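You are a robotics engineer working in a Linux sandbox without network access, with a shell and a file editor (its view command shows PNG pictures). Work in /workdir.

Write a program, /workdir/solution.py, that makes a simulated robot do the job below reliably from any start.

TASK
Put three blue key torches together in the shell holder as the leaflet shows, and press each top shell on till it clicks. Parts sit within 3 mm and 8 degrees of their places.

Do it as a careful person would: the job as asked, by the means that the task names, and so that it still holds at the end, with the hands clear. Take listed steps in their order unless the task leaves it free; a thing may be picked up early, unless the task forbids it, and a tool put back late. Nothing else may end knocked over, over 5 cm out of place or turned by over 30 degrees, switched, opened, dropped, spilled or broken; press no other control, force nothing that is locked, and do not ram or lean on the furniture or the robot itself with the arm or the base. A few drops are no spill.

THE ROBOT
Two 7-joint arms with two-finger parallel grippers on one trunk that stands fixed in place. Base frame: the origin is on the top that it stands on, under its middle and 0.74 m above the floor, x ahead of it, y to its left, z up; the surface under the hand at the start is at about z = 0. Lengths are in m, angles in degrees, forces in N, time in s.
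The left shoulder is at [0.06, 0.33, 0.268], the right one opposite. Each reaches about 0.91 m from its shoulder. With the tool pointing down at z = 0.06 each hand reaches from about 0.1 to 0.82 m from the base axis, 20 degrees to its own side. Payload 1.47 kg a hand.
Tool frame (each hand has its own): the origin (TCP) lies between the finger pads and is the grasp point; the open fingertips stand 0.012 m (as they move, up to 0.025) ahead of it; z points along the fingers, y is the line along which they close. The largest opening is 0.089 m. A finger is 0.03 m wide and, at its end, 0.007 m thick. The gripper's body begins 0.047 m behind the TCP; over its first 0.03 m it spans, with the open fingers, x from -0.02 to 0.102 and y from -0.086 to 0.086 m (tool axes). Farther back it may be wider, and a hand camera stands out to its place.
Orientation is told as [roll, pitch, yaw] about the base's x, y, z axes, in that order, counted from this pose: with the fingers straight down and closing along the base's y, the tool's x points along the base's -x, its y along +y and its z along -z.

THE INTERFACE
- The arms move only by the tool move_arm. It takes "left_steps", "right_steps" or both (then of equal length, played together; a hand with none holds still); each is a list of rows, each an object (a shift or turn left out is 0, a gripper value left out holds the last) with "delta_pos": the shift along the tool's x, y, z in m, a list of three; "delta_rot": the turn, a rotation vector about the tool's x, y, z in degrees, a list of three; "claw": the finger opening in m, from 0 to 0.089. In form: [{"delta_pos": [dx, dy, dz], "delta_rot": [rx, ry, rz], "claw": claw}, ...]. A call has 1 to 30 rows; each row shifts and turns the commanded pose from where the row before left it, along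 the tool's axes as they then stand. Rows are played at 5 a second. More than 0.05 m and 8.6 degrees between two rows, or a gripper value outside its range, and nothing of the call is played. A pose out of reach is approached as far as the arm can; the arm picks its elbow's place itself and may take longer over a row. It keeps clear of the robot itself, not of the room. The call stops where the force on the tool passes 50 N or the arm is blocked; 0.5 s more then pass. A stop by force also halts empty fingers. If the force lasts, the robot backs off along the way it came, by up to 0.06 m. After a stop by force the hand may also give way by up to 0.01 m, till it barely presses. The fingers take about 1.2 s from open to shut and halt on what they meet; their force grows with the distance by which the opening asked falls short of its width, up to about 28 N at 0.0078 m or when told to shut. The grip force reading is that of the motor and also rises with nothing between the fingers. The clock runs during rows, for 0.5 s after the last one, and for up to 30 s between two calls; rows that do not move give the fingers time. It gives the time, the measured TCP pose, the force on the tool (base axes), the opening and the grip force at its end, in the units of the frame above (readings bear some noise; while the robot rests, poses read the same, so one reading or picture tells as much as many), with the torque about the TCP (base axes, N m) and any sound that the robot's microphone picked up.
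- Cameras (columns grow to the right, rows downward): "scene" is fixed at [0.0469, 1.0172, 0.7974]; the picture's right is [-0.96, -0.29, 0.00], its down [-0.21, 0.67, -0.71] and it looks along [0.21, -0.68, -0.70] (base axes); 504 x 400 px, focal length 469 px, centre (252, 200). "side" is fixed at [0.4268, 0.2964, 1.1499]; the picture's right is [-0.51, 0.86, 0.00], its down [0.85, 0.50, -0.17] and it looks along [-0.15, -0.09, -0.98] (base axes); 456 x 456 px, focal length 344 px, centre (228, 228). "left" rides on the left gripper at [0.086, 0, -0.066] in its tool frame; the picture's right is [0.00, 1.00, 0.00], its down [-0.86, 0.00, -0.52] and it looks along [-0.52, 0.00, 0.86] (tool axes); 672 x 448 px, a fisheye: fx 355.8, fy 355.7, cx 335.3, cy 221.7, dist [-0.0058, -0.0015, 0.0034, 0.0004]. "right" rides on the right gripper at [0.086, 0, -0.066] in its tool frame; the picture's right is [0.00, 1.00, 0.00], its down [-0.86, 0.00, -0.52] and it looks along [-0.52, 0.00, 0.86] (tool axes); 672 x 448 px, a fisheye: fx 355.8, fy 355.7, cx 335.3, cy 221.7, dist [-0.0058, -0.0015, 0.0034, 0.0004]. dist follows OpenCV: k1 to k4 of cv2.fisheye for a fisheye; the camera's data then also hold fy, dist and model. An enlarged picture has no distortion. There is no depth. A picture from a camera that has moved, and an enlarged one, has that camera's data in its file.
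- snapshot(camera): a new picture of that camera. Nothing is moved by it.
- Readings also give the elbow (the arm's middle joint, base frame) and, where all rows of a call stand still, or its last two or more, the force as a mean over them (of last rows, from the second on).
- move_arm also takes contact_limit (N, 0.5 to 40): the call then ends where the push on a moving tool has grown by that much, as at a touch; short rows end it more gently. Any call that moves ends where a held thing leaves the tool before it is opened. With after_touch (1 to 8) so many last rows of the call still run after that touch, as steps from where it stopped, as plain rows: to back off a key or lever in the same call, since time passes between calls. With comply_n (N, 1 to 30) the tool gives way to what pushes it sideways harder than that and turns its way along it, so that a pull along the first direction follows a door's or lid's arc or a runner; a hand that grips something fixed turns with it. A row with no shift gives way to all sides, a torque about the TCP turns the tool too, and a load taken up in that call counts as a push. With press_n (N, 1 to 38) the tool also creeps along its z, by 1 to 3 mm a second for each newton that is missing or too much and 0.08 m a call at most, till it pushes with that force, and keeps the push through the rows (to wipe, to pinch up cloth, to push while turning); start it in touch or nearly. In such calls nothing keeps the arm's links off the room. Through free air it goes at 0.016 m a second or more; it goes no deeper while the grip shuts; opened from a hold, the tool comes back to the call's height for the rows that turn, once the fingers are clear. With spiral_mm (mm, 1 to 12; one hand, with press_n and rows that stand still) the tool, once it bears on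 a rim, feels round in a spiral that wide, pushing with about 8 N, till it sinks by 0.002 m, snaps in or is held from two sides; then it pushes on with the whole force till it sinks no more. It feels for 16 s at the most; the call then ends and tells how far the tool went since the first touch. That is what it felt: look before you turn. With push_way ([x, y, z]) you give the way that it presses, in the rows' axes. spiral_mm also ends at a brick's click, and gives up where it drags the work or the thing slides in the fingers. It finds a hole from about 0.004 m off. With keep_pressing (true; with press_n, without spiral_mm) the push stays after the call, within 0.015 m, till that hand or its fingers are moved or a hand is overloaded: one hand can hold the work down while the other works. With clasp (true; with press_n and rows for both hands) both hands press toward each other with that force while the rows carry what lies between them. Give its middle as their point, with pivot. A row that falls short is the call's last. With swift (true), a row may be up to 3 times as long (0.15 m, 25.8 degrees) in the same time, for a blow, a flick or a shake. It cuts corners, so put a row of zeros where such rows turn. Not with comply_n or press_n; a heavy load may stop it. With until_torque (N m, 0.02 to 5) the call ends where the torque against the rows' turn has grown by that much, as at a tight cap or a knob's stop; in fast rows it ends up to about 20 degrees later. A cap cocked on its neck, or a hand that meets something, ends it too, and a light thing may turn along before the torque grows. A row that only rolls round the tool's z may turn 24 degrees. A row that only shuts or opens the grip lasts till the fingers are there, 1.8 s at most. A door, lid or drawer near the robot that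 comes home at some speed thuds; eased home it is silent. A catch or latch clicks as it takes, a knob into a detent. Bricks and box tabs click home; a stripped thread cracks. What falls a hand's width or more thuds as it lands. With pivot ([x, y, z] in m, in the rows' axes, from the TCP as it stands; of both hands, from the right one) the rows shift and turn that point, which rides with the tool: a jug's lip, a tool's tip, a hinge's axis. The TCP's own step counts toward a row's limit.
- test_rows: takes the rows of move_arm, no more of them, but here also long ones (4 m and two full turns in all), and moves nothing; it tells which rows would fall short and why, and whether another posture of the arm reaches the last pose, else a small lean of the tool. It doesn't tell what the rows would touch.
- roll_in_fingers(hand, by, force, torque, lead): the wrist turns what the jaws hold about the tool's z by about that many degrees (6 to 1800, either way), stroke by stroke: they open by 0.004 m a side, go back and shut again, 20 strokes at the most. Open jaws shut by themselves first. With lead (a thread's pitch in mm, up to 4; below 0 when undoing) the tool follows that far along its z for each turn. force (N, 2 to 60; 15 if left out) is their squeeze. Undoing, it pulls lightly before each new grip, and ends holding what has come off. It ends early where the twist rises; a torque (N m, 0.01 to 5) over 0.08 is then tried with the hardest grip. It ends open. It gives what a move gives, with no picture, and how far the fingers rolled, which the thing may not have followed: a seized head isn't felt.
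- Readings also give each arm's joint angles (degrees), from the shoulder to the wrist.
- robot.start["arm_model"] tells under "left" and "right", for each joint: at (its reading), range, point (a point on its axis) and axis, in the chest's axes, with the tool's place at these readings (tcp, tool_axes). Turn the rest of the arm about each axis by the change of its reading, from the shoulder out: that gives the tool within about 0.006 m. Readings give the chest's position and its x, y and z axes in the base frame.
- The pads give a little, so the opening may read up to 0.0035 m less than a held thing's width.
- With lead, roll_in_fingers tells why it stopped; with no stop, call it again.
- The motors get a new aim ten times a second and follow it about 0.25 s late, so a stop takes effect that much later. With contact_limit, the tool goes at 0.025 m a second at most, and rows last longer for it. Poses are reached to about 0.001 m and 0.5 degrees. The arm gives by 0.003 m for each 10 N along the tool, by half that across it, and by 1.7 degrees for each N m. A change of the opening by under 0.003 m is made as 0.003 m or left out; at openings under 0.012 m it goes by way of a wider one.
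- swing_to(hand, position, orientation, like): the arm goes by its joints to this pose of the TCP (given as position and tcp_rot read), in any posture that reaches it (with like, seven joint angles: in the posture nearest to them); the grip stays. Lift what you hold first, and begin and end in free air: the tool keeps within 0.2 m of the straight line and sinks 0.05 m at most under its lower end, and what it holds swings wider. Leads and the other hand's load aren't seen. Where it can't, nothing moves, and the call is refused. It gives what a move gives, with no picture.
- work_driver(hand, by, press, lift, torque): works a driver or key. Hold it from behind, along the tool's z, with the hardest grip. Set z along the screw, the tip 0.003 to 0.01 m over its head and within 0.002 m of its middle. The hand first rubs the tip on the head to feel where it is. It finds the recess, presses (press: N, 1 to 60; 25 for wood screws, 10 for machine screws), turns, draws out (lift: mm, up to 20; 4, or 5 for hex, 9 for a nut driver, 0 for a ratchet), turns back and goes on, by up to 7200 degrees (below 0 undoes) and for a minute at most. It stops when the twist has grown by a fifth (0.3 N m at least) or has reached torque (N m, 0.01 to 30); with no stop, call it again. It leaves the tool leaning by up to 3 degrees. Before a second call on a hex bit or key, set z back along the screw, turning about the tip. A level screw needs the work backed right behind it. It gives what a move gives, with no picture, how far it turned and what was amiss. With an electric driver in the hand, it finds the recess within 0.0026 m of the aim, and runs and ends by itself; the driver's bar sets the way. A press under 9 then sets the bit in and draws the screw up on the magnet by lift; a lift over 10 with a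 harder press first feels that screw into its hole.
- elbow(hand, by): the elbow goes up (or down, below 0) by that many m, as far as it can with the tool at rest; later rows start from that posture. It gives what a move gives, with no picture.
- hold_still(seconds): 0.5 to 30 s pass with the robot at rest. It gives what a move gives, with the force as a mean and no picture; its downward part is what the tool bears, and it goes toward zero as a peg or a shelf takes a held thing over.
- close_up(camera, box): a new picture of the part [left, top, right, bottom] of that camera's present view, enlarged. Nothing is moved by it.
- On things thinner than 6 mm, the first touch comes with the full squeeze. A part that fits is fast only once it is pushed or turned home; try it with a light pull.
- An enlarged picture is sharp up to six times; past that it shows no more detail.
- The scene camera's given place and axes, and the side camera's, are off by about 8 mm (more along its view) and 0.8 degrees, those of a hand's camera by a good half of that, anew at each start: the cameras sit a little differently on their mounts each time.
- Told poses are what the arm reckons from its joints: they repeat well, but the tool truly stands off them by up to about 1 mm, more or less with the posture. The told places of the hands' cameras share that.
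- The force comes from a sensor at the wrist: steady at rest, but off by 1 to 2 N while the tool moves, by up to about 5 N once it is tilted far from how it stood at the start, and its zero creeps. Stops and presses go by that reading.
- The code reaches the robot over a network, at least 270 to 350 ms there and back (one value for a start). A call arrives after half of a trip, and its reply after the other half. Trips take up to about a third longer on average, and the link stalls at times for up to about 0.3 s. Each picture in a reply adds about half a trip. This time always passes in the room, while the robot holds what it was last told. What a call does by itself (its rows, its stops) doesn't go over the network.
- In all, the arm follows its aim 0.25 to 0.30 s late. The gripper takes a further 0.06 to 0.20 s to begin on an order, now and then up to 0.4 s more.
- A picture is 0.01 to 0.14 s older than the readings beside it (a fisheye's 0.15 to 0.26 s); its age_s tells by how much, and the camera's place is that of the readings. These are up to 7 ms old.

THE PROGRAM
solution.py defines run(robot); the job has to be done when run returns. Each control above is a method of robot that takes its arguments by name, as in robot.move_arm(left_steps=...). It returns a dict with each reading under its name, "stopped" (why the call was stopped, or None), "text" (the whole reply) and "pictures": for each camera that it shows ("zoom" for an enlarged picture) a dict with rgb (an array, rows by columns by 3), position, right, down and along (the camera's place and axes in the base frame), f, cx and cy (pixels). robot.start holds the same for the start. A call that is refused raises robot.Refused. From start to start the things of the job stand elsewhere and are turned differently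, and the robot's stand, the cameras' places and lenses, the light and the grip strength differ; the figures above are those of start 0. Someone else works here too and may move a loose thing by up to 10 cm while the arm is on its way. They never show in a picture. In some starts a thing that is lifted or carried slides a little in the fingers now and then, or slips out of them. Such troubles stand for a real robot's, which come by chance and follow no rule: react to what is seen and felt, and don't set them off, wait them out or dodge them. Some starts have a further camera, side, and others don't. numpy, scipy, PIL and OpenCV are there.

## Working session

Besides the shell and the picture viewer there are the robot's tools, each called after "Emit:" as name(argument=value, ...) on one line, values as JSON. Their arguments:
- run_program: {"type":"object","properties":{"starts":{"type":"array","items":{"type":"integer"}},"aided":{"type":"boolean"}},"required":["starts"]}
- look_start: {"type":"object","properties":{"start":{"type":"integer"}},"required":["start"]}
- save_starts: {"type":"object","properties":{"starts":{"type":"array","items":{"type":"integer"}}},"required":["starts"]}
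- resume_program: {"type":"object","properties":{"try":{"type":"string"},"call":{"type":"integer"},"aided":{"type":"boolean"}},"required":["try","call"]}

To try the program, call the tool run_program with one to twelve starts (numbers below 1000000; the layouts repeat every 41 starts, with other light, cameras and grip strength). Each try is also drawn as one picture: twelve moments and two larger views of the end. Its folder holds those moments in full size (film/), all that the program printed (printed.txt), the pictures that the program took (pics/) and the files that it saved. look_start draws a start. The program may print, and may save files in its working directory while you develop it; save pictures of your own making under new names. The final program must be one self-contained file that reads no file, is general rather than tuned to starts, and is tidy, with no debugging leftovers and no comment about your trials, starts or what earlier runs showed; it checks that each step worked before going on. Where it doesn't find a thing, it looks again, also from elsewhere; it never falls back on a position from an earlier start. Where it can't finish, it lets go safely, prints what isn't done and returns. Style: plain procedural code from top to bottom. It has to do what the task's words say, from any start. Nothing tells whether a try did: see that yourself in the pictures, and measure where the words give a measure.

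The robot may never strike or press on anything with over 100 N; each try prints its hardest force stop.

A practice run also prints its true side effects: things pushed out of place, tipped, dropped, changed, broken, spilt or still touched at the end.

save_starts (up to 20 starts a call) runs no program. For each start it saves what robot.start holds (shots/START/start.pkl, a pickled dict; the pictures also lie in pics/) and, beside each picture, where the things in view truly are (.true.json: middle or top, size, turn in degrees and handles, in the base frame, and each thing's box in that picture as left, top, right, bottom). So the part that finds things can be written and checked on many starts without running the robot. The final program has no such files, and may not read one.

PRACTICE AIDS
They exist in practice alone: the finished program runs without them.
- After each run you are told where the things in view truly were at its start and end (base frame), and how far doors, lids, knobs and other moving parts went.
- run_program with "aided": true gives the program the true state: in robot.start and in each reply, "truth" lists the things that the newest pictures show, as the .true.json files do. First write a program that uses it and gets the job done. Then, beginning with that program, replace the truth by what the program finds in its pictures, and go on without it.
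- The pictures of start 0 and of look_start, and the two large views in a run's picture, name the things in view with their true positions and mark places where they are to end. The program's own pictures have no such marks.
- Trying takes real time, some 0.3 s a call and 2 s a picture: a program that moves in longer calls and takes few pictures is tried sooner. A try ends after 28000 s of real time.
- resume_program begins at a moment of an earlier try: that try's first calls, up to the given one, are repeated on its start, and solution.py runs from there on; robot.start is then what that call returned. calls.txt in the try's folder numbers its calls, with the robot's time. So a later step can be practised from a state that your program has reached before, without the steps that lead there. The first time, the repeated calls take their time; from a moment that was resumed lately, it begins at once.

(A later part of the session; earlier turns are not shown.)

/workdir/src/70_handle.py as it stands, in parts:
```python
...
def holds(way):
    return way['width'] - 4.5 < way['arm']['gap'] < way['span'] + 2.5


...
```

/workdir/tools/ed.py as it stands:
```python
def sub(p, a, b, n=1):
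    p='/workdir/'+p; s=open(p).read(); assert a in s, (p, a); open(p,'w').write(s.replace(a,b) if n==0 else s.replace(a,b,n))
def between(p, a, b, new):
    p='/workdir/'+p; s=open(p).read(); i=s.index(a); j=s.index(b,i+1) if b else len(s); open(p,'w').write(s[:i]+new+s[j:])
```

Emit:
resume_program(try="095_start73", call=470)

```text
start 73: the program ran to its end; ended at 1850 s after 354 calls; force stops 0; side effects: none; picture: runs/096_start73/film.png
truly, at the start (base frame, m): bottom shell middle [0.158, 0.226, 0.01], turned -155.0 degrees; cell module middle [0.264, 0.235, 0.009], turned -102.0 degrees; lamp reflector middle [0.211, -0.065, 0.012], turned 58.0 degrees; large button middle [0.464, 0.001, 0.004], turned 126.0 degrees; swivel ring middle [0.228, -0.228, 0.013], turned 24.0 degrees; bottom shell middle [0.343, 0.257, 0.01], turned -134.0 degrees; cell module middle [0.198, 0.394, 0.009], turned -2.0 degrees; lamp reflector middle [0.628, -0.169, 0.012], turned -45.0 degrees; large button middle [0.243, 0.119, 0.004], turned 177.0 degrees; swivel ring middle [0.25, -0.279, 0.013], turned 24.0 degrees; bottom shell middle [0.351, 0.44, 0.01], turned -148.0 degrees; cell module middle [0.177, 0.087, 0.009], turned 16.0 degrees; lamp reflector middle [0.101, -0.011, 0.012], turned 62.0 degrees; large button middle [0.249, 0.059, 0.004], turned -124.0 degrees; swivel ring middle [0.273, -0.33, 0.013], turned 24.0 degrees; top shell middle [0.453, -0.155, 0.008], turned 91.0 degrees
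truly, at the end (base frame, m): bottom shell middle [0.385, 0.103, 0.018], turned 1.0 degrees; cell module middle [0.377, 0.017, 0.024], turned 1.0 degrees; lamp reflector middle [0.416, 0.1, 0.024], turned 0.0 degrees; large button middle [0.392, 0.036, 0.024], turned -37.0 degrees; swivel ring middle [0.324, 0.022, 0.024], turned -1.0 degrees; bottom shell middle [0.385, -0.057, 0.018], turned 0.0 degrees; cell module middle [0.376, 0.097, 0.024], turned 1.0 degrees; lamp reflector middle [0.416, 0.02, 0.024], turned 1.0 degrees; large button middle [0.392, -0.044, 0.024], turned -39.0 degrees; swivel ring middle [0.324, 0.1, 0.024], turned 3.0 degrees; bottom shell middle [0.385, 0.023, 0.018], turned 0.0 degrees; cell module middle [0.377, -0.063, 0.024], turned 0.0 degrees; lamp reflector middle [0.416, -0.06, 0.024], turned 1.0 degrees; large button middle [0.392, 0.116, 0.024], turned -37.0 degrees; swivel ring middle [0.324, -0.059, 0.024], turned 0.0 degrees; top shell middle [0.384, 0.103, 0.032], turned 1.0 degrees
```

```bash
cd /workdir; sed -n '1,110p' runs/096_start73/log.txt | sed 's/  */ /g; s/\[ /[/g' | grep -v "check bott\|check cell\|check refl\|check butt\|confirm" | cut -c1-190 | head -80
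```

```text
swivel ring to 0 right price 0.0 
[0] look swivel ring right [323.59 98.57 29.52 -2.44 -5.86 -164.45] moved [0.68 -2.06 5.22 -2.66 -5.64 -165.05] [0.2, 0.18, 0.24, 0.22]
hunt swivel ring [322.9 100.61 18. ] 20 [(0.17), (0.19)] [323.43 99.81 7.85 32.08 14.87 19.48]
hunt swivel ring [322.9 100.61 18. ] 20 [(0.45), (0.28), (0.13), (0.19), (0.45)] [324.7 95.94 19.39 53.56 0.44 17.72]
=== saved at call 479 cpu 58.21
swivel ring to 0 right price 11.78 relay
[5] look swivel ring right [324.43 96.13 21.26 55.32 0.42 17.18] moved [0.03 1.65 0.93 1.71 -0.49 -0.36] [0.63, 0.63, 0.63, 0.24]
 lower 5 [0.32 0.02 4.79] [-0.13 0.3 0.11] [0.3 0. 0.7] 30.8
 lower 0 [0.12 0.12 0.19] [-0.13 0.3 0.11] [0.3 0. 0.6] 30.8
 gripped 0.19 3.5 [-0.15 -0.19 2.71] [0.02 0.22 2.09]
 lower 5 [0.27 0. 5.32] [-0.11 0.2 0.2 ] [0.4 0. 0.4] 2.4
 lower -6 [0.17 -0.1 4.42] [-0.11 0.2 0.2 ] [0.6 -0.1 1.1] 2.4
 laid swivel ring [229.15 18.79 13.38 38.15 -3.47 -5.68]
 opened 24.1 [0.31 -0.01 0.45]
=== saved at call 494 cpu 61.22
swivel ring to 2 left price 1.3 
 unwind left None [49.3, 34.9, 26.8, 99.4, -13.3, 49.5, 105.3] [582.63 -71.5 74.41 276.18 -0.51 -5.05]
[6] look swivel ring left [228.78 -227.9 12.7 -0.04 0.19 24.13] moved [-1.12 -0.52 -0.8 -0.51 1.15 -0.53] [0.74, 0.74, 0.74, 0.55]
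 lower 5 [0.04 -0.28 5.06] [-0.08 -0.01 0.13] [0.2 0.1 0.6] 41.6
 lower 0 [0.14 -0.08 0.76] [-0.09 -0.01 0.03] [0.2 -0.3 0.7] 41.6
 gripped 0.76 28.7 [0.22 -0.27 0.79] [0.04 -0.08 0.86]
 >> stopped in row 9 (left hand): the held thing left the tool; the commanded pose is now the measured one []
 FELL SHORT left [364.88 -38.75 76.74 219.08 -0.08 -6.05] [44.1, 11.8, 10.4, 129.5, 5.2, 41.4, 61.7] ((148.5836148795699), (10.985830015130055)) stopped in row 9 (left hand): the held thing 
 LOST swivel ring [315.34 -45.33 53.72 -0. -0.01 11.43] 21.3 time: 1147.5 ng left the tool; the commanded pose is now the measured one
 opened 34.3 [0.12 -0.29 0.43]
[7] [8] identify pale [298.97 -124.69] [('cell', (0.22)), ('cell', (0.18)), ('cell', (0.17)), ('refl', (0.21)), ('refl', (0.2)), ('refl', (0.19)), ('swiv', (0.72)), ('swiv', (0.51)), ('swiv'
 found swivel ring [299.91 -123.12 2.57 1.04 -5.45 19.5 ] 19.51 0.72
=== saved at call 517 cpu 66.63
swivel ring to 2 left price 0.3 
[9] look swivel ring left [232.51 30.53 2.72 -0.29 -5.7 -12.55] moved [2.4 9.93 -1.03 -1. 0.39 -12.84] [0.13, 0.18, 0.75, 0.32]
=== saved at call 519 cpu 68.53
swivel ring to 0 left price 0.3 
[10] look swivel ring left [232.84 31.14 1.69 -0.63 -5.41 -12.37] moved [0.1 0.65 -1.05 -0.35 0.24 0.2 ] [0.74, 0.74, 0.74, 0.58]
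 lower 5 [-0.09 0.12 5.22] [0.06 -0.06 0.02] [0.3 0. 0.6] 41.6
 lower -9 [-0.09 -0.38 0.62] [0.06 -0.16 0.02] [0. -0.1 1.2] 41.6
 gripped 1.99 28.7 [0.14 -0.1 0.61] [0.41 0.02 1.62]
[11] held [-0.01 0.03 1.09 -0.48 0.22 0.33] 0.75 gap 28.7
 grip off 0 0.38 0.39
[12] nest 0 [-0.24 -0.72 0.12 -0.1 -0.45 0.31] 0.7
 lower 5.5 [-0.34 0.33 5.13] [-0.31 -0.41 -0.1 ] [0. -0.3 0.4] 28.7
 lower -3 [0.36 -0.07 0.43] [-0.31 -0.41 -0.1 ] [0. -0.4 0.4] 28.7
 left swivel ring 0.43 spare 0 nudge (0, 0)
 opened 34.7 [0.12 -0.25 0.41]
[13] nest 0 [-0.15 -1.34 0.02 -0.33 -0.44 0. ] 0.68
 check swivel ring [0.51 0.15 -0.92 -0.31 0.83 0.39] 0.59 
=== saved at call 540 cpu 79.57
swivel ring to 1 left price 1.31 relay
 unwind left None [105.5, 59.0, -57.2, 77.2, 61.0, 76.4, 66.2] [641.34 -69.37 76.28 274.01 -1.45 -12. ]
[14] look swivel ring left [251.17 -279.68 13.67 0.06 0.29 23.97] moved [-1.28 -0.78 1.1 -1.33 0.49 -0.52] [0.75, 0.75, 0.75, 0.55]
 lower 5 [0.89 -0.22 4.88] [-0.05 -0.2 0.29] [0.2 0.2 0.8] 41.6
 lower 0 [-0.01 -0.02 0.58] [0.02 0.6 0.19] [0.1 -0.1 0.6] 41.6
 gripped 0.58 28.7 [0.1 -0.14 0.71] [-0.41 -0.52 0.58]
 lower 5 [0.03 0.45 4.91] [-0.39 0.02 0.13] [0.3 -0.2 0.5] 28.7
 lower -6 [-0.07 -0.25 0.31] [-0.39 0.02 0.13] [0.1 0.1 0.9] 28.7
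 laid swivel ring [230.46 -139.45 3.99 -0.38 -5.63 0.56]
 opened 34.3 [0.11 -0.16 0.7 ]
=== saved at call 559 cpu 83.05
swivel ring to 2 left price 0.3 
[15] look swivel ring left [231.51 -139.92 2.49 -0.01 -5.33 2.01] moved [1.32 -0.52 -1.14 0.06 0.78 1.69] [0.73, 0.73, 0.73, 0.59]
 lower 5 [-0.24 -0.26 5.68] [-0.01 -0.17 0.01] [0. -0.1 0.8] 41.6
 lower -9 [-0.04 -0.36 -0.42] [-0. -0.17 -0.09] [0.2 -0.1 1. ] 41.6
 gripped 0.84 28.7 [0.39 -0.01 0.7 ] [-0.84 0.54 1.08]
[16] held [-0.67 0.48 0.71 0.38 0.11 -0.34] 0.74 gap 28.7
 grip off 0 -0.14 0.34
[17] nest 2 [0.55 -0.21 -0.12 -0.04 -0.44 2.17] 0.7
 lower 5.5 [0.23 0.17 5.85] [-0.38 -0.02 0.12] [0.3 -0.2 0.3] 28.7
 lower -3 [-0.07 0.27 0.25] [-0.38 -0.02 0.12] [0.4 0. 1.1] 28.7
 left swivel ring 0.25 spare 0 nudge (0, 0)
 opened 34.7 [0.26 -0.12 0.59]
[18] nest 2 [0.68 -1.41 -0.39 -0.26 -0.44 2.05] 0.69
 check swivel ring [0.56 0.87 -0.87 -0.9 1.02 0.08] 0.58 
=== saved at call 580 cpu 93.55
swivel ring to 1 left price 2.22 relay
[19] look swivel ring left [301.12 -122.43 2.49 1.37 -5.33 19.7 ] moved [1.35 0.25 -0.21 0.35 0.06 0.18] [0.77, 0.77, 0.77, 0.63]
 lower 5 [-0.51 -0.24 5.42] [0.1 -0.05 -0.17] [0. -0.2 0.4] 41.3
 lower -9 [-0.01 -0.44 0.02] [0.1 -0.05 -0.17] [0.3 0. 0.9] 41.3
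 gripped 1.03 21.7 [0.44 -0.53 2.59] [-0.11 -0.14 2.92]
 GRIP FAILED
 opened 41.6 [0.34 -0.38 1.48]
=== saved at call 590 cpu 96.4
```

```bash
cd /workdir; python - <<'E'
exec(open('/workdir/tools/ed.py').read())
sub('src/70_handle.py',"return way['width'] - 4.5 < way['arm']['gap']","return max(way['width'] - 4.5, 0.5) < way['arm']['gap']")
E
ls runs/092_start33/pics/*.png | wc -l; ls runs/092_start33/pics | grep png | sort -n | tail -150 | tr '\n' ' '; awk '$4=="close_up" || $4=="snapshot" {n++; if ($2>2300 && $2<3000) printf "%s:%s:%d:%s ", $1,$2,n,substr($4,1,1)}' runs/092_start33/calls.txt; head -3 runs/092_start33/calls.txt
```

```text
472
824_zoom.png 827_left.png 829_left.png 831_left.png 833_left.png 834_zoom.png 836_left.png 840_right.png 841_zoom.png 842_zoom.png 844_right.png 845_zoom.png 847_right.png 848_zoom.png 852_left.png 854_left.png 856_left.png 857_zoom.png 859_left.png 864_left.png 865_zoom.png 867_left.png 872_right.png 873_zoom.png 875_right.png 876_zoom.png 878_right.png 879_zoom.png 880_zoom.png 884_left.png 889_left.png 891_zoom.png 893_zoom.png 894_left.png 896_zoom.png 898_zoom.png 899_left.png 901_zoom.png 903_zoom.png 904_left.png 907_zoom.png 909_zoom.png 910_left.png 912_zoom.png 914_zoom.png 915_left.png 917_zoom.png 919_zoom.png 920_left.png 922_left.png 924_left.png 925_zoom.png 927_left.png 929_left.png 931_left.png 937_left.png 938_zoom.png 940_left.png 944_right.png 945_zoom.png 946_zoom.png 948_right.png 949_zoom.png 951_right.png 952_zoom.png 956_left.png 957_zoom.png 959_left.png 961_left.png 962_zoom.png 964_left.png 966_left.png 967_zoom.png 969_left.png 973_right.png 974_zoom.png 975_zoom.png 977_right.png 978_zoom.png 980_right.png 981_zoom.png 985_left.png 986_zoom.png 987_zoom.png 990_left.png 992_left.png 994_left.png 996_left.png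 997_zoom.png 999_left.png 1003_right.png 1004_zoom.png 1005_zoom.png 1007_right.png 1008_zoom.png 1010_right.png 1011_zoom.png 1015_left.png 1017_left.png 1019_left.png 1021_left.png 1023_left.png 1024_zoom.png 1026_left.png 1030_right.png 1031_zoom.png 1032_zoom.png 1034_right.png 1035_zoom.png 1037_right.png 1038_zoom.png 1040_zoom.png 1050_zoom.png 1051_zoom.png 1060_zoom.png 1062_zoom.png 1071_zoom.png 1072_zoom.png 1081_zoom.png 1089_zoom.png 1090_zoom.png 1091_zoom.png 1092_zoom.png 1100_zoom.png 1101_zoom.png 1103_zoom.png 1105_right.png 1106_zoom.png 1110_zoom.png 1120_zoom.png 1121_zoom.png 1130_zoom.png 1132_zoom.png 1140_zoom.png 1141_zoom.png 1150_zoom.png 1152_zoom.png 1160_zoom.png 1161_zoom.png 1170_zoom.png 1172_zoom.png 1174_zoom.png 1183_zoom.png 1184_zoom.png 1203_zoom.png 1205_zoom.png 1214_zoom.png 1215_zoom.png 1233_zoom.png 1235_zoom.png 769:2310.5:325:s 773:2318.7:326:s 774:2319.3:327:c 775:2323.2:328:c 777:2329.4:329:s 778:2330.1:330:c 780:2336.9:331:s 781:2337.5:332:c 785:2350.8:333:s 787:2354.2:334:s 789:2359.6:335:s 790:2360.2:336:c 792:2369.0:337:s 797:2381.8:338:s 798:2382.4:339:c 800:2393.1:340:s 804:2404.5:341:s 805:2405.2:342:c 807:2411.3:343:s 808:2411.9:344:c 810:2418.3:345:s 811:2419.0:346:c 812:2422.4:347:c 816:2439.1:348:s 821:2449.8:349:s 823:2453.1:350:c 825:2455.6:351:c 826:2456.2:352:s 828:2488.8:353:c 830:2491.4:354:c 831:2491.9:355:s 833:2524.8:356:c 835:2527.5:357:c 836:2528.1:358:s 838:2561.7:359:c 840:2564.2:360:c 841:2564.8:361:s 843:2597.4:362:c 845:2599.9:363:c 846:2600.5:364:s 848:2633.2:365:c 850:2635.9:366:c 851:2636.4:367:s 853:2673.0:368:s 855:2676.4:369:s 856:2677.0:370:c 858:2683.7:371:s 860:2688.3:372:s 862:2694.0:373:s 867:2706.1:374:s 868:2706.7:375:c 870:2717.2:376:s 874:2724.6:377:s 875:2725.2:378:c 876:2728.9:379:c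 878:2734.6:380:s 879:2735.2:381:c 881:2740.9:382:s 882:2741.6:383:c 886:2754.4:384:s 887:2755.1:385:c 889:2762.2:386:s 891:2766.7:387:s 892:2767.4:388:c 894:2775.8:389:s 896:2781.6:390:s 897:2782.2:391:c 899:2792.8:392:s 903:2803.6:393:s 904:2804.2:394:c 905:2808.0:395:c 907:2814.3:396:s 908:2815.0:397:c 910:2821.8:398:s 911:2822.4:399:c 915:2838.1:400:s 916:2838.8:401:c 917:2842.5:402:c 919:2849.7:403:s 921:2854.0:404:s 923:2859.9:405:s 925:2864.6:406:s 926:2865.2:407:c 928:2876.0:408:s 932:2884.1:409:s 933:2884.8:410:c 934:2888.9:411:c 936:2895.4:412:s 937:2896.1:413:c 939:2902.3:414:s 940:2903.0:415:c 944:2917.6:416:s 946:2920.8:417:s 948:2925.3:418:s 950:2931.9:419:s 952:2937.7:420:s 953:2938.4:421:c 955:2949.2:422:s 959:2959.3:423:s 960:2959.9:424:c 961:2963.6:425:c 963:2969.5:426:s 964:2970.2:427:c 966:2976.1:428:s 967:2976.7:429:c 969:2984.2:430:c 1 0.2 s snapshot
2 0.8 s snapshot
3 7.9 s move_arm
```

```bash
cd /workdir && cat tools/final.py && python tools/final.py && wc solution.py && ls runs | tail -15
```

```text
"""Join src into solution.py without the tracing."""
import ast, glob, re, builtins
text = '\n\n'.join(open(f).read() for f in sorted(glob.glob('/workdir/src/[0-8]*.py')))
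lines = text.split('\n')
for node in ast.walk(ast.parse(text)):
    if isinstance(node, ast.Expr) and isinstance(node.value, ast.Call) and getattr(node.value.func, 'id', '') in ('trace', 'save_world'):
        for k in range(node.lineno - 1, node.end_lineno): lines[k] = None
text = '\n'.join(l for l in lines if l is not None)
for a, b in [("    start = arm['pose']\n    along =", "    along ="),
             ("        except arm['robot'].Refused as refusal:\n            continue", "        except arm['robot'].Refused:\n            continue"),
             ("    if stopped:\n    return not stopped", "    return not stopped")]:
    assert text.count(a) == 1, a
    text = text.replace(a, b)
text = re.sub(r'\n{4,}', '\n\n\n', text).rstrip('\n') + '\n'
tree = ast.parse(text)
open('/workdir/solution.py', 'w').write(text)
loads = {n.id for n in ast.walk(tree) if isinstance(n, ast.Name) and isinstance(n.ctx, ast.Load)}
top = [n.name for n in tree.body if isinstance(n, ast.FunctionDef)] + [t.id for n in tree.body if isinstance(n, ast.Assign) for t in n.targets if isinstance(t, ast.Name)]
top += [a.asname or a.name for n in tree.body if isinstance(n, (ast.Import, ast.ImportFrom)) for a in n.names]
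print('unused globals', [n for n in top if n not in loads])
for f in tree.body:
    if isinstance(f, ast.FunctionDef):
        st = {n.id for n in ast.walk(f) if isinstance(n, ast.Name) and isinstance(n.ctx, ast.Store)} | {a.arg for n in ast.walk(f) if isinstance(n, ast.arguments) for a in n.args + [x for x in (n.vararg, n.kwarg) if x]}
        st |= {n.name for n in ast.walk(f) if isinstance(n, (ast.FunctionDef, ast.ExceptHandler)) and n is not f and n.name}
        ld = {n.id for n in ast.walk(f) if isinstance(n, ast.Name) and isinstance(n.ctx, ast.Load)}
        if st - ld - {'_'}: print('unused in', f.name, st - ld - {'_'})
        if ld - st - set(top) - set(dir(builtins)): print('undefined in', f.name, ld - st - set(top) - set(dir(builtins)))
print(len(text.split('\n')), 'lines; longest', sorted(len(l) for l in text.split('\n'))[-8:])
unused globals ['run']
unused in search {'score'}
2046 lines; longest [126, 126, 126, 126, 127, 127, 127, 128]
  2045  13468 100765 solution.py
092_start38
092_start39
092_start40
093_start33
093_start34
094_start34
095_start115
095_start116
095_start33
095_start34
095_start72
095_start73
095_start74
095_start75
096_start73
```

```bash
cd /workdir && sed -n 1,560p solution.py
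```

```text
"""Assemble three key torches in the shell holder.

The hand cameras are calibrated on the holder, and every part is found by
fitting its mesh to enlarged pictures. The parts go in kind after kind, in the
leaflet's order; each is measured in the fingers, lowered by touch and looked
at in its seat. A part that is lost or sits wrongly is found and put in again.

Lengths are in mm and angles in degrees, except at the robot's interface.
A pose is a 4 x 4 matrix. A torch's frame has x along the lamp's axis towards
the mouth, y towards the finger hole, and z = 0 under its bottom shell.
"""
from functools import lru_cache
from itertools import islice, product

import cv2
import numpy as np
from scipy import ndimage
from scipy.optimize import least_squares
from scipy.spatial import ConvexHull, KDTree
from scipy.spatial.transform import Rotation

# ------------------------------------------------------------------ poses


def shift(x=0.0, y=0.0, z=0.0):
    pose = np.eye(4)
    pose[:3, 3] = x, y, z
    return pose


def turn(x=0.0, y=0.0, z=0.0):
    """The pose that turns by this rotation vector."""
    pose = np.eye(4)
    pose[:3, :3] = cv2.Rodrigues(np.radians([x, y, z], dtype=float))[0]
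    return pose


def pose_from(six):
    return shift(*six[:3]) @ turn(*six[3:6])


def six_of(pose):
    return np.r_[pose[:3, 3], Rotation.from_matrix(pose[:3, :3]).as_rotvec(degrees=True)]


def inverse(pose):
    return np.linalg.inv(pose)


def apply(pose, points):
    return np.asarray(points, float) @ pose[:3, :3].T + pose[:3, 3]


def yaw_of(pose):
    return np.degrees(np.arctan2(pose[1, 0], pose[0, 0]))


def norm(vectors):
    return np.linalg.norm(vectors, axis=-1)


def gap_between(a, b):
    """Distance and angle between two poses."""
    six = six_of(inverse(a) @ b)
    return norm(six[:3]), norm(six[3:])


# ------------------------------------------------------------------ meshes


def loft(rings, closed=True, caps=False):
    """A surface through rows of points, as vertices, triangles and wires."""
    rings = np.asarray(rings, float)
    index = np.arange(rings.size // 3).reshape(rings.shape[:2])
    a = index if closed else index[:, :-1]
    b = np.roll(index, -1, 1)[:, :a.shape[1]]
    faces = [np.stack([a[:-1], b[:-1], b[1:]], -1), np.stack([a[:-1], b[1:], a[1:]], -1)]
    if caps:
        faces += [np.stack([np.full(len(r) - 2, r[0]), r[1:-1], r[2:]], -1) for r in index[[0, -1]]]
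    return rings.reshape(-1, 3), np.vstack([f.reshape(-1, 3) for f in faces]), np.zeros((0, 2), int)


def wire(line, z, closed=True):
    """A level line that shows as an edge and hides nothing."""
    a = np.arange(len(line) - (not closed))
    return np.c_[line, np.full(len(line), z)], np.zeros((0, 3), int), np.c_[a, (a + 1) % len(line)]


def moved(pose, piece):
    return (apply(pose, piece[0]),) + piece[1:]


def rectangle(x0, x1, y0, y1):
    return np.array([(x0, y0), (x1, y0), (x1, y1), (x0, y1)], float)


def circle(radius, count=24):
    angles = np.arange(count) * 2 * np.pi / count
    return radius * np.c_[np.cos(angles), np.sin(angles)]


def rounded(x0, x1, y0, y1, radius):
    """The outline at this distance round a rectangle."""
    angles = np.radians(np.arange(16) // 4 * 90 + np.arange(16) % 4 * 30)
    return np.repeat(rectangle(x1, x0, y1, y0), 4, 0) + radius * np.c_[np.cos(angles), np.sin(angles)]


def grid(*ranges):
    """Points all over a box, at most 8 mm apart."""
    axes = [np.linspace(a, b, int(np.ceil((b - a) / 8)) + 1) for a, b in ranges]
    return np.stack(np.meshgrid(*axes), -1).reshape(-1, 3)


def prism(line, z0, z1):
    return loft([wire(line, z)[0] for z in (z0, z1)], caps=True)


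def box(x0, x1, y0, y1, z0, z1):
    return prism(rectangle(x0, x1, y0, y1), z0, z1)


def lathe(profile, count=24, caps=True):
    """A body round the z axis, from (z, radius) pairs."""
    return loft([wire(circle(r, count), z)[0] for z, r in profile], caps=caps)


def mesh(pieces):
    """Join pieces, list each edge with the two vertices that face it, and strew a cloud of points over the edges."""
    starts = np.cumsum([0] + [len(p[0]) for p in pieces])
    points = np.vstack([p[0] for p in pieces])
    faces = np.vstack([p[1] + s for p, s in zip(pieces, starts)])
    facing = {tuple(w + s): [] for p, s in zip(pieces, starts) for w in p[2]}
    for face in faces:
        for k in range(3):
            facing.setdefault(tuple(sorted(np.delete(face, k))), []).append(face[k])
    edges = np.array(list(facing))
    wings = np.array([w if len(w) == 2 else e for e, w in facing.items()])
    along = points[edges[:, 1]] - points[edges[:, 0]]
    n0, n1 = (np.cross(along, points[w] - points[edges[:, 0]]) for w in wings.T)
    sharp = -(n0 * n1).sum(1) <= np.cos(np.radians(50)) * norm(n0) * norm(n1)
    cloud = np.vstack([np.linspace(a, b, int(norm(b - a)) + 2) for a, b in points[edges]])
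    cloud = cloud[np.unique(np.rint(cloud / [2, 2, 1]), axis=0, return_index=True)[1]]
    return dict(points=points, faces=faces, edges=edges, wings=wings, sharp=sharp, cloud=cloud)


def middle_of(model):
    return (model['points'].min(0) + model['points'].max(0)) / 2


def size_of(model):
    return norm(model['points'] - middle_of(model)).max()


# ------------------------------------------------------------------ the parts, as measured in close pictures

RIM = 16.0
PLATE = 8.0
BOARD = 4.0
NEST_PITCH = 80.0
ON_TRAY = 12.7

# Sections of a shell: x, its two sides at the rim and its depth, before its side and back are cut flat.
SECTIONS = np.array([
    (-43.8, -1.0, 4.3, 2.6), (-43.4, -3.6, 6.8, 3.8), (-42.7, -6.2, 9.65, 5.65), (-41.5, -9.0, 12.4, 7.7),
    (-39.5, -12.1, 15.45, 9.9), (-37, -14.65, 18.05, 11.9), (-34, -16.95, 20.3, 13.6), (-31, -18.7, 21.95, 14.75),
    (-28, -20.0, 23.2, 15.65), (-24, -21.2, 24.4, 16.45), (-19, -21.9, 25.2, 17.15), (-13, -22.2, 25.5, 17.45),
    (-7, -21.9, 25.25, 17.3), (-2, -21.15, 24.5, 16.7), (2, -20.1, 23.4, 15.8), (5, -18.8, 22.15, 15.0),
    (8, -17.15, 20.45, 13.9), (11, -15.0, 18.2, 13.2), (13, -14.05, 16.2, 13.5), (15, -14.1, 14.3, 13.65),
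    (18, -14.6, 14.6, 14.4), (22, -15.5, 15.5, 15.3), (26, -16.3, 16.3, 16.1), (43.5, -16.35, 16.35, 16.15),
    (44.2, -15.75, 15.75, 15.8)])
FLAT_SIDE = -18.9
OUTLINE = np.vstack([SECTIONS[::-1, [0, 2]], SECTIONS[:, [0, 1]]])
OUTLINE[:, 1] = 0.55 * np.logaddexp(OUTLINE[:, 1] / 0.55, FLAT_SIDE / 0.55)
HOLE = circle(1) * [13.83, 4.18] + [-15.0, 14.0] - np.outer(2 * circle(1)[:, 0] ** 2 - 1, [0, 0.56])
NOTCH = shift(7.4, 15.26, 12.0) @ turn(z=-38.5)
ALONG_X = turn(y=90)


def inset(line, by):
    along = np.gradient(line, axis=0)
    return line + by * along[:, ::-1] * [-1, 1] / norm(along)[:, None]


def dome(sense):
    """A shell's outside; sense is 1 for the top shell and -1 for the bottom one."""
    x, low, high, depth = SECTIONS.T[:, :, None]
    power = np.interp(x, [8, 18], [0.9, 0.99])
    across, up = circle(1, 32)[:17].T
    y = (high + low + (high - low) * np.sign(across) * np.abs(across) ** power) / 2
    y = 0.55 * np.logaddexp(y / 0.55, FLAT_SIDE / 0.55)
    z = -0.55 * np.logaddexp(-depth * np.abs(up) ** power / 0.55, -16.15 / 0.55)
    return loft(np.stack([x + 0 * y, y, RIM + sense * z], -1), closed=False)


def lip(x, sense):
    return moved(shift(z=RIM) @ ALONG_X, wire(circle(12.42)[:13, ::-1] * [-sense, 1], x, False))


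def bottom_shell():
    inner, collar = inset(OUTLINE, 1.57), inset(HOLE, -1.57)
    inner[[1, -2], 0] = 42.6
    pieces = [dome(-1), lip(44.2, -1), lip(42.65, -1)]
    pieces += [wire(part, RIM, False) for part in (inner[1:6], inner[9:24], inner[26:-1])]
    pieces += [wire(HOLE, RIM), wire(collar, RIM)]
    pieces += [box(x - 1.55, x + 1.55, y, y + 2, 7, 13.05) for x in (-21.03, -3.11) for y in (-13.64, 2.93)]
    pieces += [box(-28.8, -26.84, -9.0, 0.95, 7, 13.05), box(11.77, 13.6, -4, 4, 7, 13.05),
               box(17.26, 19.33, -4.95, 4.95, 7, 14.1), box(-36.4, -34.6, -3, 6.3, 11.7, 15.6)]
    pieces += [box(19.7, 24.3, y, y + 2.94, 11, 14.1) for y in (-12.8, 9.86)]
    pieces += [moved(NOTCH, box(x, x + 3.45, -3.5, -1.65, 0, 3.5)) for x in (-6.45, 3.0)]
    post = lathe([(12, 2.73), (RIM, 2.73), (RIM, 1.07), (18.4, 1.07), (19.2, 0.5)], 10)
    return mesh(pieces + [moved(shift(x, y), post) for x, y in ((15.92, 9.35), (15.92, -9.35), (-34.43, -7.98))])


def top_shell():
    return mesh([dome(1), lip(44.2, 1)])


def cell_module():
    return mesh([box(-18.4, 10.1, -8.8, 3.46, 0, 17.85), box(-18.9, 19.1, 3.46, 5.09, 0, 17.85),
                 box(11.6, 17.6, 5.09, 7.9, 6, 11.85), wire(rectangle(-15, 6.65, -5, 1.45), 17.85),
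                 moved(shift(14.6, 0, 9) @ turn(x=-90), lathe([(7.9, 1.8), (9.15, 1.8)], 10))])


def reflector():
    profile = [(-11, 8.75), (-10.19, 9.56), (-8.41, 9.56), (-8.41, 5.66), (-5.88, 5.66), (-3, 8.21), (0.5, 10.35),
               (4, 11.98), (7.28, 12.86), (7.28, 13.88), (10.75, 13.88), (10.75, 12.53), (-4.9, 3.0)]
    return mesh([moved(ALONG_X, lathe(profile))])


def button():
    rings = [wire(rounded(-2.77, 2.77, -2.02, 2.02, radius), y)[0]
             for y, radius in ((-0.09, 1.76), (4.24, 1.76), (5.12, 1.52), (5.76, 0.88), (6.0, 0.15))]
    return mesh([box(-2.45, 2.45, -5.9, -2.19, 0, 7.55), box(-6.56, 6.56, -2.19, -0.09, 0, 7.55),
                 moved(shift(z=3.78) @ turn(x=-90), loft(rings, caps=True))])


def swivel_ring():
    loop = [(-1.02, 13.1), (-1.02, 14.6), (-0.7, 14.9), (0.7, 14.9), (1.02, 14.6), (1.02, 13.1), (-1.02, 13.1)]
    barrel = [(3.82, 2.62), (6.86, 4.24), (13.96, 4.24), (14.85, 3.35), (14.85, 1.94), (18.81, 1.94),
              (18.81, 3.35), (19.7, 4.24), (22.07, 4.24), (22.96, 3.35)]
    return mesh([moved(shift(-8.2), lathe(loop, 32, False)), moved(ALONG_X, lathe(barrel, 16))])


def holder(nests):
    """The printed outlines on the plate, whose top is z = 0."""
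    lines = inset(OUTLINE, 0.08), inset(HOLE, 0.15)
    return mesh([wire(line + [0, k * NEST_PITCH], 0) for k in nests for line in lines])


def finger():
    """A pad and its backing; the origin is at the middle of the tip, and y points away from the other finger."""
    return mesh([moved(turn(x=90), prism(rounded(-11.87, 11.87, -35.23, -3.57, 2.85), -2.09, 0.04)),
                 moved(turn(x=90), prism(rounded(-12.76, 12.76, -36.24, -2.69, 2.96), -7.08, -2.09))])


def leaflet():
    """The corners of the leaning card and of its foot; its front edge lies along y."""
    return np.array([(x, y, z) for y in (-212, 212) for x, z in ((0, 0), (150, 265), (190, 0))], float)


def holder_body():
    """Points on the plate, and on the pins and blocks that stand round the nests."""
    places = [(-39.5, 19), (-39.5, -15.8), (35.5, 19.3), (35.5, -19.3), (47.5, 13.3), (47.5, -13.3)]
    nest = np.vstack([prism(circle(3, 8) + place, 8, 16)[0] for place in places] + [BLOCK])
    return np.vstack([grid((-99, 62), (-129, 129), (0, 0))] + [nest + [0, k * NEST_PITCH, 0] for k in (-1, 0, 1)])


# For each kind of part, in the leaflet's order: its mesh, its colours, its place in the torch, the directions
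# that can point down as it rests (the usual one first), and the turns that leave its shape as it is.
KINDS = {
    'bottom shell': dict(model=bottom_shell(), colours=['blue'], seat=shift(),
                         downs=[(0, 0, -1), (0, 0, 1)], twins=[shift()]),
    'cell module': dict(model=cell_module(), colours=['pale'], seat=shift(-7.7, -2.5, 7.07),
                        downs=[(0, 0, -1), (0, -1, 0), (-0.12, 1, 0), (0, 0, 1)], twins=[shift()]),
    'reflector': dict(model=reflector(), colours=['pale'], seat=shift(31, 0, RIM),
                      downs=[(-0.25, 0, -1), (1, 0, 0), (-1, 0, 0)], twins=[turn(x=a) for a in range(0, 360, 30)]),
    'button': dict(model=button(), colours=['pink'], seat=NOTCH @ shift(0, 1.44, 0.1),
                   downs=[(0, 0, -1), (0, -1, 0), (0, 1, 0), (1, 0.45, 0)], twins=[shift(), shift(z=7.55) @ turn(y=180)]),
    'swivel ring': dict(model=swivel_ring(), colours=['tray', 'pale'], seat=shift(-60.2, 1.65, RIM),
                        downs=[(-0.107, 0, -1)], twins=[shift(), turn(x=180)]),
    'top shell': dict(model=top_shell(), colours=['blue'], seat=shift(),
                      downs=[(0, 0, -1), (0, 0, 1)], twins=[shift()]),
}
HOLDER = holder((-1, 0, 1))
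NEST = holder((0,))
BLOCK = grid((-86, -74), (-5, 8), (0, 15))
HOLDER_BODY = holder_body()
TRAY = np.vstack([grid((-31, 77), (-29, 29), (0, BOARD)), grid((-25, -19), (-5, 5), (8, 11.7)),
                  grid((3, 20), (-6, 6), (8.5, 8.5)), grid((43, 50), (-12.5, 12.5), (8, 17)),
                  grid((61, 70), (-13.5, 13.5), (8, 8))])


# ------------------------------------------------------------------ fitting meshes to pictures


def pixels(view, points):
    """Where points of the camera's frame show in the picture."""
    x, y, z = np.moveaxis(points, -1, 0)
    if 'dist' not in view:
        z = np.maximum(z, 1.0)
        return np.stack([view['f'] * x / z, view['f'] * y / z], -1) + view['centre']
    radius = np.hypot(x, y) + 1e-9
    angle = np.arctan2(radius, z)
    scale = view['f'] * angle * np.polyval(np.r_[view['dist'][::-1], 1], np.minimum(angle, 1.3) ** 2) / radius
    return np.stack([x * scale, y * scale], -1) + view['centre']


def cross2(a, b):
    return a[..., 0] * b[..., 1] - a[..., 1] * b[..., 0]


def hidden(points, triangles):
    """Which points lie behind one of the triangles; all in the camera's frame."""
    triangles = triangles[(triangles[..., 2] > 5).all(1)]
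    spots = points[:, :2] / points[:, 2:]
    corners = triangles[..., :2] / triangles[..., 2:]
    inside = ((spots[:, None] >= corners.min(1)) & (spots[:, None] <= corners.max(1))).all(2)
    i, k = np.nonzero(inside)
    arms = corners[k] - spots[i, None]
    shares = cross2(np.roll(arms, -1, 1), np.roll(arms, -2, 1))
    shares /= shares.sum(1, keepdims=True) + 1e-15
    behind = (shares > -1e-6).all(1) & ((shares / triangles[k, :, 2]).sum(1) * (points[i, 2] - 0.6) > 1)
    return np.bincount(i[behind], minlength=len(points)) > 0


def in_picture(view, points):
    """Which points of the camera's frame lie within the picture."""
    spots = pixels(view, points)
    return ((spots > 4) & (spots < view['size'] - 5)).all(-1) & (points[..., 2] > 20)


def share_in_sight(view, points):
    seen = apply(inverse(view['pose']), points)
    seen = seen[in_picture(view, seen)]
    return np.sum(~hidden(seen, view['screens'])) / len(points)


def edge_samples(model, pose, view, count):
    """Points along the model's edges that the camera sees, and the edges' normals in the picture.

    pose is the model's place in the camera's frame.
    """
    points = apply(pose, model['points'])
    spots = pixels(view, points)
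    a, b = model['edges'].T
    along = spots[b] - spots[a]
    sides = [cross2(along, spots[w] - spots[a]) for w in model['wings'].T]
    length = np.cumsum(norm(along) * (model['sharp'] | (sides[0] * sides[1] > 0)))
    at = (np.arange(count) + 0.5) * length[-1] / count
    k = np.searchsorted(length, at)
    share = ((length[k] - at) / norm(along[k]))[:, None]
    seen = points[a[k]] * share + points[b[k]] * (1 - share)
    good = in_picture(view, seen)
    good[good] = ~hidden(seen[good], np.vstack([points[model['faces']], view['screens']]))
    normals = along[k, ::-1] * [1, -1] / norm(along[k])[:, None]
    return apply(inverse(pose), seen[good]), normals[good]


def lookup(image, spots):
    """The image's values at fractional pixels; spots has three or more axes."""
    flat = spots.reshape(spots.shape[0], -1, 2).astype(np.float32)
    values = cv2.remap(image, flat, None, cv2.INTER_LINEAR, borderMode=cv2.BORDER_REPLICATE)
    return values.reshape(spots.shape[:-1] + image.shape[2:])


def edge_strength(view, slope):
    """From 0 to 1, how surely this change of colour per pixel is an edge."""
    return slope ** 2 / (slope ** 2 + view['faint'] ** 2)


def edge_offers(view, spots, normals, reach):
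    """The strongest edges along each normal: how many pixels away, and how sure."""
    steps = np.arange(-reach - 2, reach + 3)
    beside = np.arange(-4, 5, 2)[:, None] * (normals[:, None, ::-1] * [1, -1])
    lines = spots[:, None, None] + steps[:, None, None] * normals[:, None, None] + beside[:, None]
    colours = lookup(view['image'], lines).mean(2)
    slope = norm(colours[:, 2:] - colours[:, :-2]) / 2
    left, middle, right = slope[:, :-2], slope[:, 1:-1], slope[:, 2:]
    peaks = np.where((middle > left) & (middle >= right), middle, 0)
    places = steps[2:-2] + np.clip(0.5 * (left - right) / np.minimum(left + right - 2 * middle, -1e-6), -1, 1)
    best = np.argsort(-peaks, 1)[:, :4]
    return np.take_along_axis(places, best, 1), edge_strength(view, np.take_along_axis(peaks, best, 1))


def fit(model, views, place, values, leeway, spreads=(1.0, 0.4, 0.15), count=900):
    """Change the values till the model's edges lie on the pictures' edges.

    place(values, view) is the model's pose in that camera's frame. leeway is how far each
    value may stray from 0, and spreads how far off the edges may lie in each round.
    Returns the values and the share of the edges that was found.
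    """
    values = np.array(values, float)
    found = 0.0
    finest = 0.8 * norm(apply(place(values, views[0]), middle_of(model))) / views[0]['f']
    for spread in np.maximum(spreads, finest):
        sets = []
        for view in views:
            pose = place(values, view)
            points, normals = edge_samples(model, pose, view, count)
            if len(points) < 20:
                continue
            seen = apply(pose, points)
            grain = np.median(seen[:, 2]) / view['f']
            spots = pixels(view, seen)
            places, sure = edge_offers(view, spots, normals, int(2.5 * spread / grain) + 2)
            sets.append((view, points, normals * grain, spots, places * grain, sure))
        if not sets:
            return values, 0.0
        places, sure = (np.vstack([s[k] for s in sets]) for k in (4, 5))

        def offsets(v):
            return np.concatenate([((pixels(view, apply(place(v, view), points)) - spots) * normals).sum(1)
                                   for view, points, normals, spots, _, _ in sets])

        start = values.copy()
        base = offsets(start)
        slopes = np.stack([(offsets(start + d) - base) / 0.01 for d in 0.01 * np.eye(len(start))], 1)
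        for width in np.geomspace(spread, max(0.45 * spread, 0.1), 12):
            misses = places - (slopes @ (values - start))[:, None]
            votes = sure * np.exp(-0.5 * (misses / width) ** 2)
            found = votes.max(1).mean()
            votes /= votes.sum(1, keepdims=True) + 0.25
            trust = 60 * len(sets) / len(votes) / (0.03 + 0.5 * width) ** 2
            normal = trust * (slopes.T * votes.sum(1)) @ slopes + np.diag(1 / np.square(leeway))
            values += np.linalg.solve(normal, trust * slopes.T @ (votes * misses).sum(1) - values / np.square(leeway))
    return values, found


def refine(model, views, pose, leeway, spreads=(1.0, 0.4, 0.15), axes=None, count=900):
    """The pose near this one that fits best, and the share of the edges found.

    leeway is along and about the axes, which are level and follow the model's x unless given.
    """
    frame = turn(z=yaw_of(pose)) if axes is None else axes.copy()
    frame[:3, 3] = apply(pose, middle_of(model))
    rest = inverse(frame) @ pose
    values, found = fit(model, views, lambda v, view: inverse(view['pose']) @ frame @ pose_from(v) @ rest,
                        np.zeros(6), np.array(leeway, float), spreads, count)
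    return frame @ pose_from(values) @ rest, found


def best_fit(model, views, guesses, leeway, axes=None):
    """The best of the fits that begin at these guesses; of two alike, the one nearer to the first guess."""
    def merit(result):
        return result[1] - 0.005 * sum(gap_between(guesses[0], result[0]))

    rough = [refine(model, views, guess, leeway, (1.5, 0.8, 0.4, 0.25), axes, 250) for guess in guesses]
    rough = sorted(rough, key=merit)[-3:]
    return max((refine(model, views, pose, leeway, (0.6, 0.3, 0.15), axes) for pose, _ in rough), key=merit)


def overhead(view, middle, half, grain):
    """The same picture as a camera at its place would take it straight down.

    It shows a square round the middle, with grain mm to a pixel at the middle's height.
    """
    place = view['pose'][:3, 3]
    steps = np.arange(-half, half + grain / 2, grain)
    ground = middle + np.stack(np.broadcast_arrays(steps, -steps[:, None], 0.0), -1)
    seen = apply(inverse(view['pose']), ground)
    spots = pixels(view, seen)
    coarser = grain * view['f'] / norm(middle - place)
    image = cv2.GaussianBlur(view['image'], (0, 0), max(0.5 * coarser - 0.4, 0.01))
    free = np.ones(image.shape[:2], np.uint8)
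    for triangle in view['screens']:
        cv2.fillConvexPoly(free, np.rint(pixels(view, triangle)).astype(np.int32), 0)
    shown = in_picture(view, seen) & (lookup(free, spots) > 0)
    pose = shift(*place) @ turn(x=180)
    return dict(f=(place[2] - middle[2]) / grain, centre=((place - ground[0, 0]) * [1, -1, 0])[:2] / grain,
                image=lookup(image, spots), faint=view['faint'] + 3, pose=pose, ground=ground, shown=shown,
                size=np.array(shown.shape), screens=apply(inverse(pose) @ view['pose'], view['screens']))


def search(model, view, guess, reach, swing, count=3):
    """The poses that match best among those within reach mm and swing degrees of the guess."""
    middle, size = apply(guess, middle_of(model)), size_of(model)
    grain = max(0.25 + size / 60, 0.8 * norm(middle - view['pose'][:3, 3]) / view['f'])
    span = int(reach / grain) + 1
    top = overhead(view, middle, 1.4 * size + reach + 4 * grain, grain)
    slopes = np.stack([cv2.Sobel(top['image'], cv2.CV_32F, *d) / 8 for d in ((1, 0), (0, 1))], -1)
    whole = norm(norm(slopes)) + 1e-6
    maps = []
    for normal in circle(1, 24)[:12]:
        slope = norm(slopes @ normal)
        match = edge_strength(top, slope) * (slope / whole) ** 6 * top['shown']
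        maps.append(np.pad(cv2.GaussianBlur(match, (0, 0), 0.8), span))
    windows = np.lib.stride_tricks.sliding_window_view(np.array(maps), (2 * span + 1,) * 2, (1, 2))
    turns = int(swing / np.degrees(2 * grain / size))
    poses = [shift(*middle) @ turn(z=yaw) @ shift(*-middle) @ guess
             for yaw in np.linspace(-swing, swing, 2 * turns + 3)]
    scores = np.zeros((len(poses),) + windows.shape[3:])
    for pose, score in zip(poses, scores):
        seen = inverse(top['pose']) @ pose
        points, normals = edge_samples(model, seen, top, 240)
        columns, rows = np.rint(pixels(top, apply(seen, points))).astype(int).T
        bins = np.rint(np.arctan2(normals[:, 1], normals[:, 0]) * 12 / np.pi).astype(int) % 12
        score += windows[bins, rows, columns].sum(0) / (len(bins) + 10)
    peaks = np.flatnonzero(scores == ndimage.maximum_filter(scores, (7, 9, 9), mode='nearest'))
    best = np.unravel_index(peaks[np.argsort(-scores.flat[peaks])[:count]], scores.shape)
    return [shift((column - span) * grain, (span - row) * grain) @ poses[k] for k, row, column in zip(*best)]


def locate(model, view, guess, reach, swing, leeway, count=3):
    """Search, then fit: poses with the share of the edges found, the best first."""
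    spreads = np.geomspace(0.4 + size_of(model) / 50, 0.2, 3)
    fits = [refine(model, [view], pose, leeway, spreads) for pose in search(model, view, guess, reach, swing, count)]
    return sorted(fits, key=lambda result: -result[1])


# ------------------------------------------------------------------ moving an arm

DOWN = np.diag([-1.0, 1.0, -1.0, 1.0])
WRIST = (0, 0, -247)
WIDEST = 88.9
FELL_SHORT = 'fell short'


def hand_pose(x, y, z, yaw, pitch=0.0):
    return shift(x, y, z) @ turn(z=yaw) @ turn(y=pitch) @ DOWN


def note(arm, reply):
    """Keep the readings of a reply, and return why its call was stopped."""
    hand = arm['hand']
    angles = Rotation.from_euler('xyz', reply[hand + '_tcp_rot'], degrees=True).as_rotvec(degrees=True)
    arm['pose'] = shift(*np.multiply(reply[hand + '_position'], 1000)) @ turn(*angles) @ DOWN
    arm['gap'] = 1000 * reply[hand + '_finger_gap']
    arm['force'] = np.array(reply.get(hand + '_mean force', reply[hand + '_contact_force']))
    arm['joints'] = reply[hand + '_joint angles']
    arm['text'] = reply.get('text', '')
    return reply.get('stopped')


def polar(arm, pose):
    """A tool pose as the wrist's radius and bearing from the shoulder, the height, the twist and two angles of lean.

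    The twist runs from 0 to 360, and the wrist can't pass from one end to the other.
    """
    x, y, _ = apply(pose, WRIST) - arm['shoulder']
    bearing = np.degrees(np.arctan2(y, x))
    axis = np.cross([0, 0, -1], pose[:3, 2])
    lean = axis * np.degrees(np.arctan2(norm(axis), -pose[2, 2])) / (norm(axis) + 1e-12)
    yaw = yaw_of(turn(*-lean) @ pose @ DOWN)
    return np.r_[np.hypot(x, y), bearing, pose[2, 3], (yaw - bearing) % 360, apply(turn(z=-yaw), lean)[:2]]


def unpolar(arm, radius, bearing, height, twist, roll=0.0, pitch=0.0):
    attitude = turn(z=twist) @ turn(roll, pitch) @ DOWN
    x, y, _ = apply(attitude, WRIST)
    return shift(*arm['shoulder'][:2]) @ turn(z=bearing) @ shift(radius - x, -y, height) @ attitude


def path(arm, goals, step=40.0, start=None):
    """Poses round the shoulder through the goals, near enough to each other to be rows."""
    a = polar(arm, arm['pose'] if start is None else start)
    if start is None:
        a[3] += 360 * np.trunc((180 + arm['side'] * arm['joints'][6] - a[3]) / 270)
    poses = []
    for goal in goals:
        b = polar(arm, goal)
```

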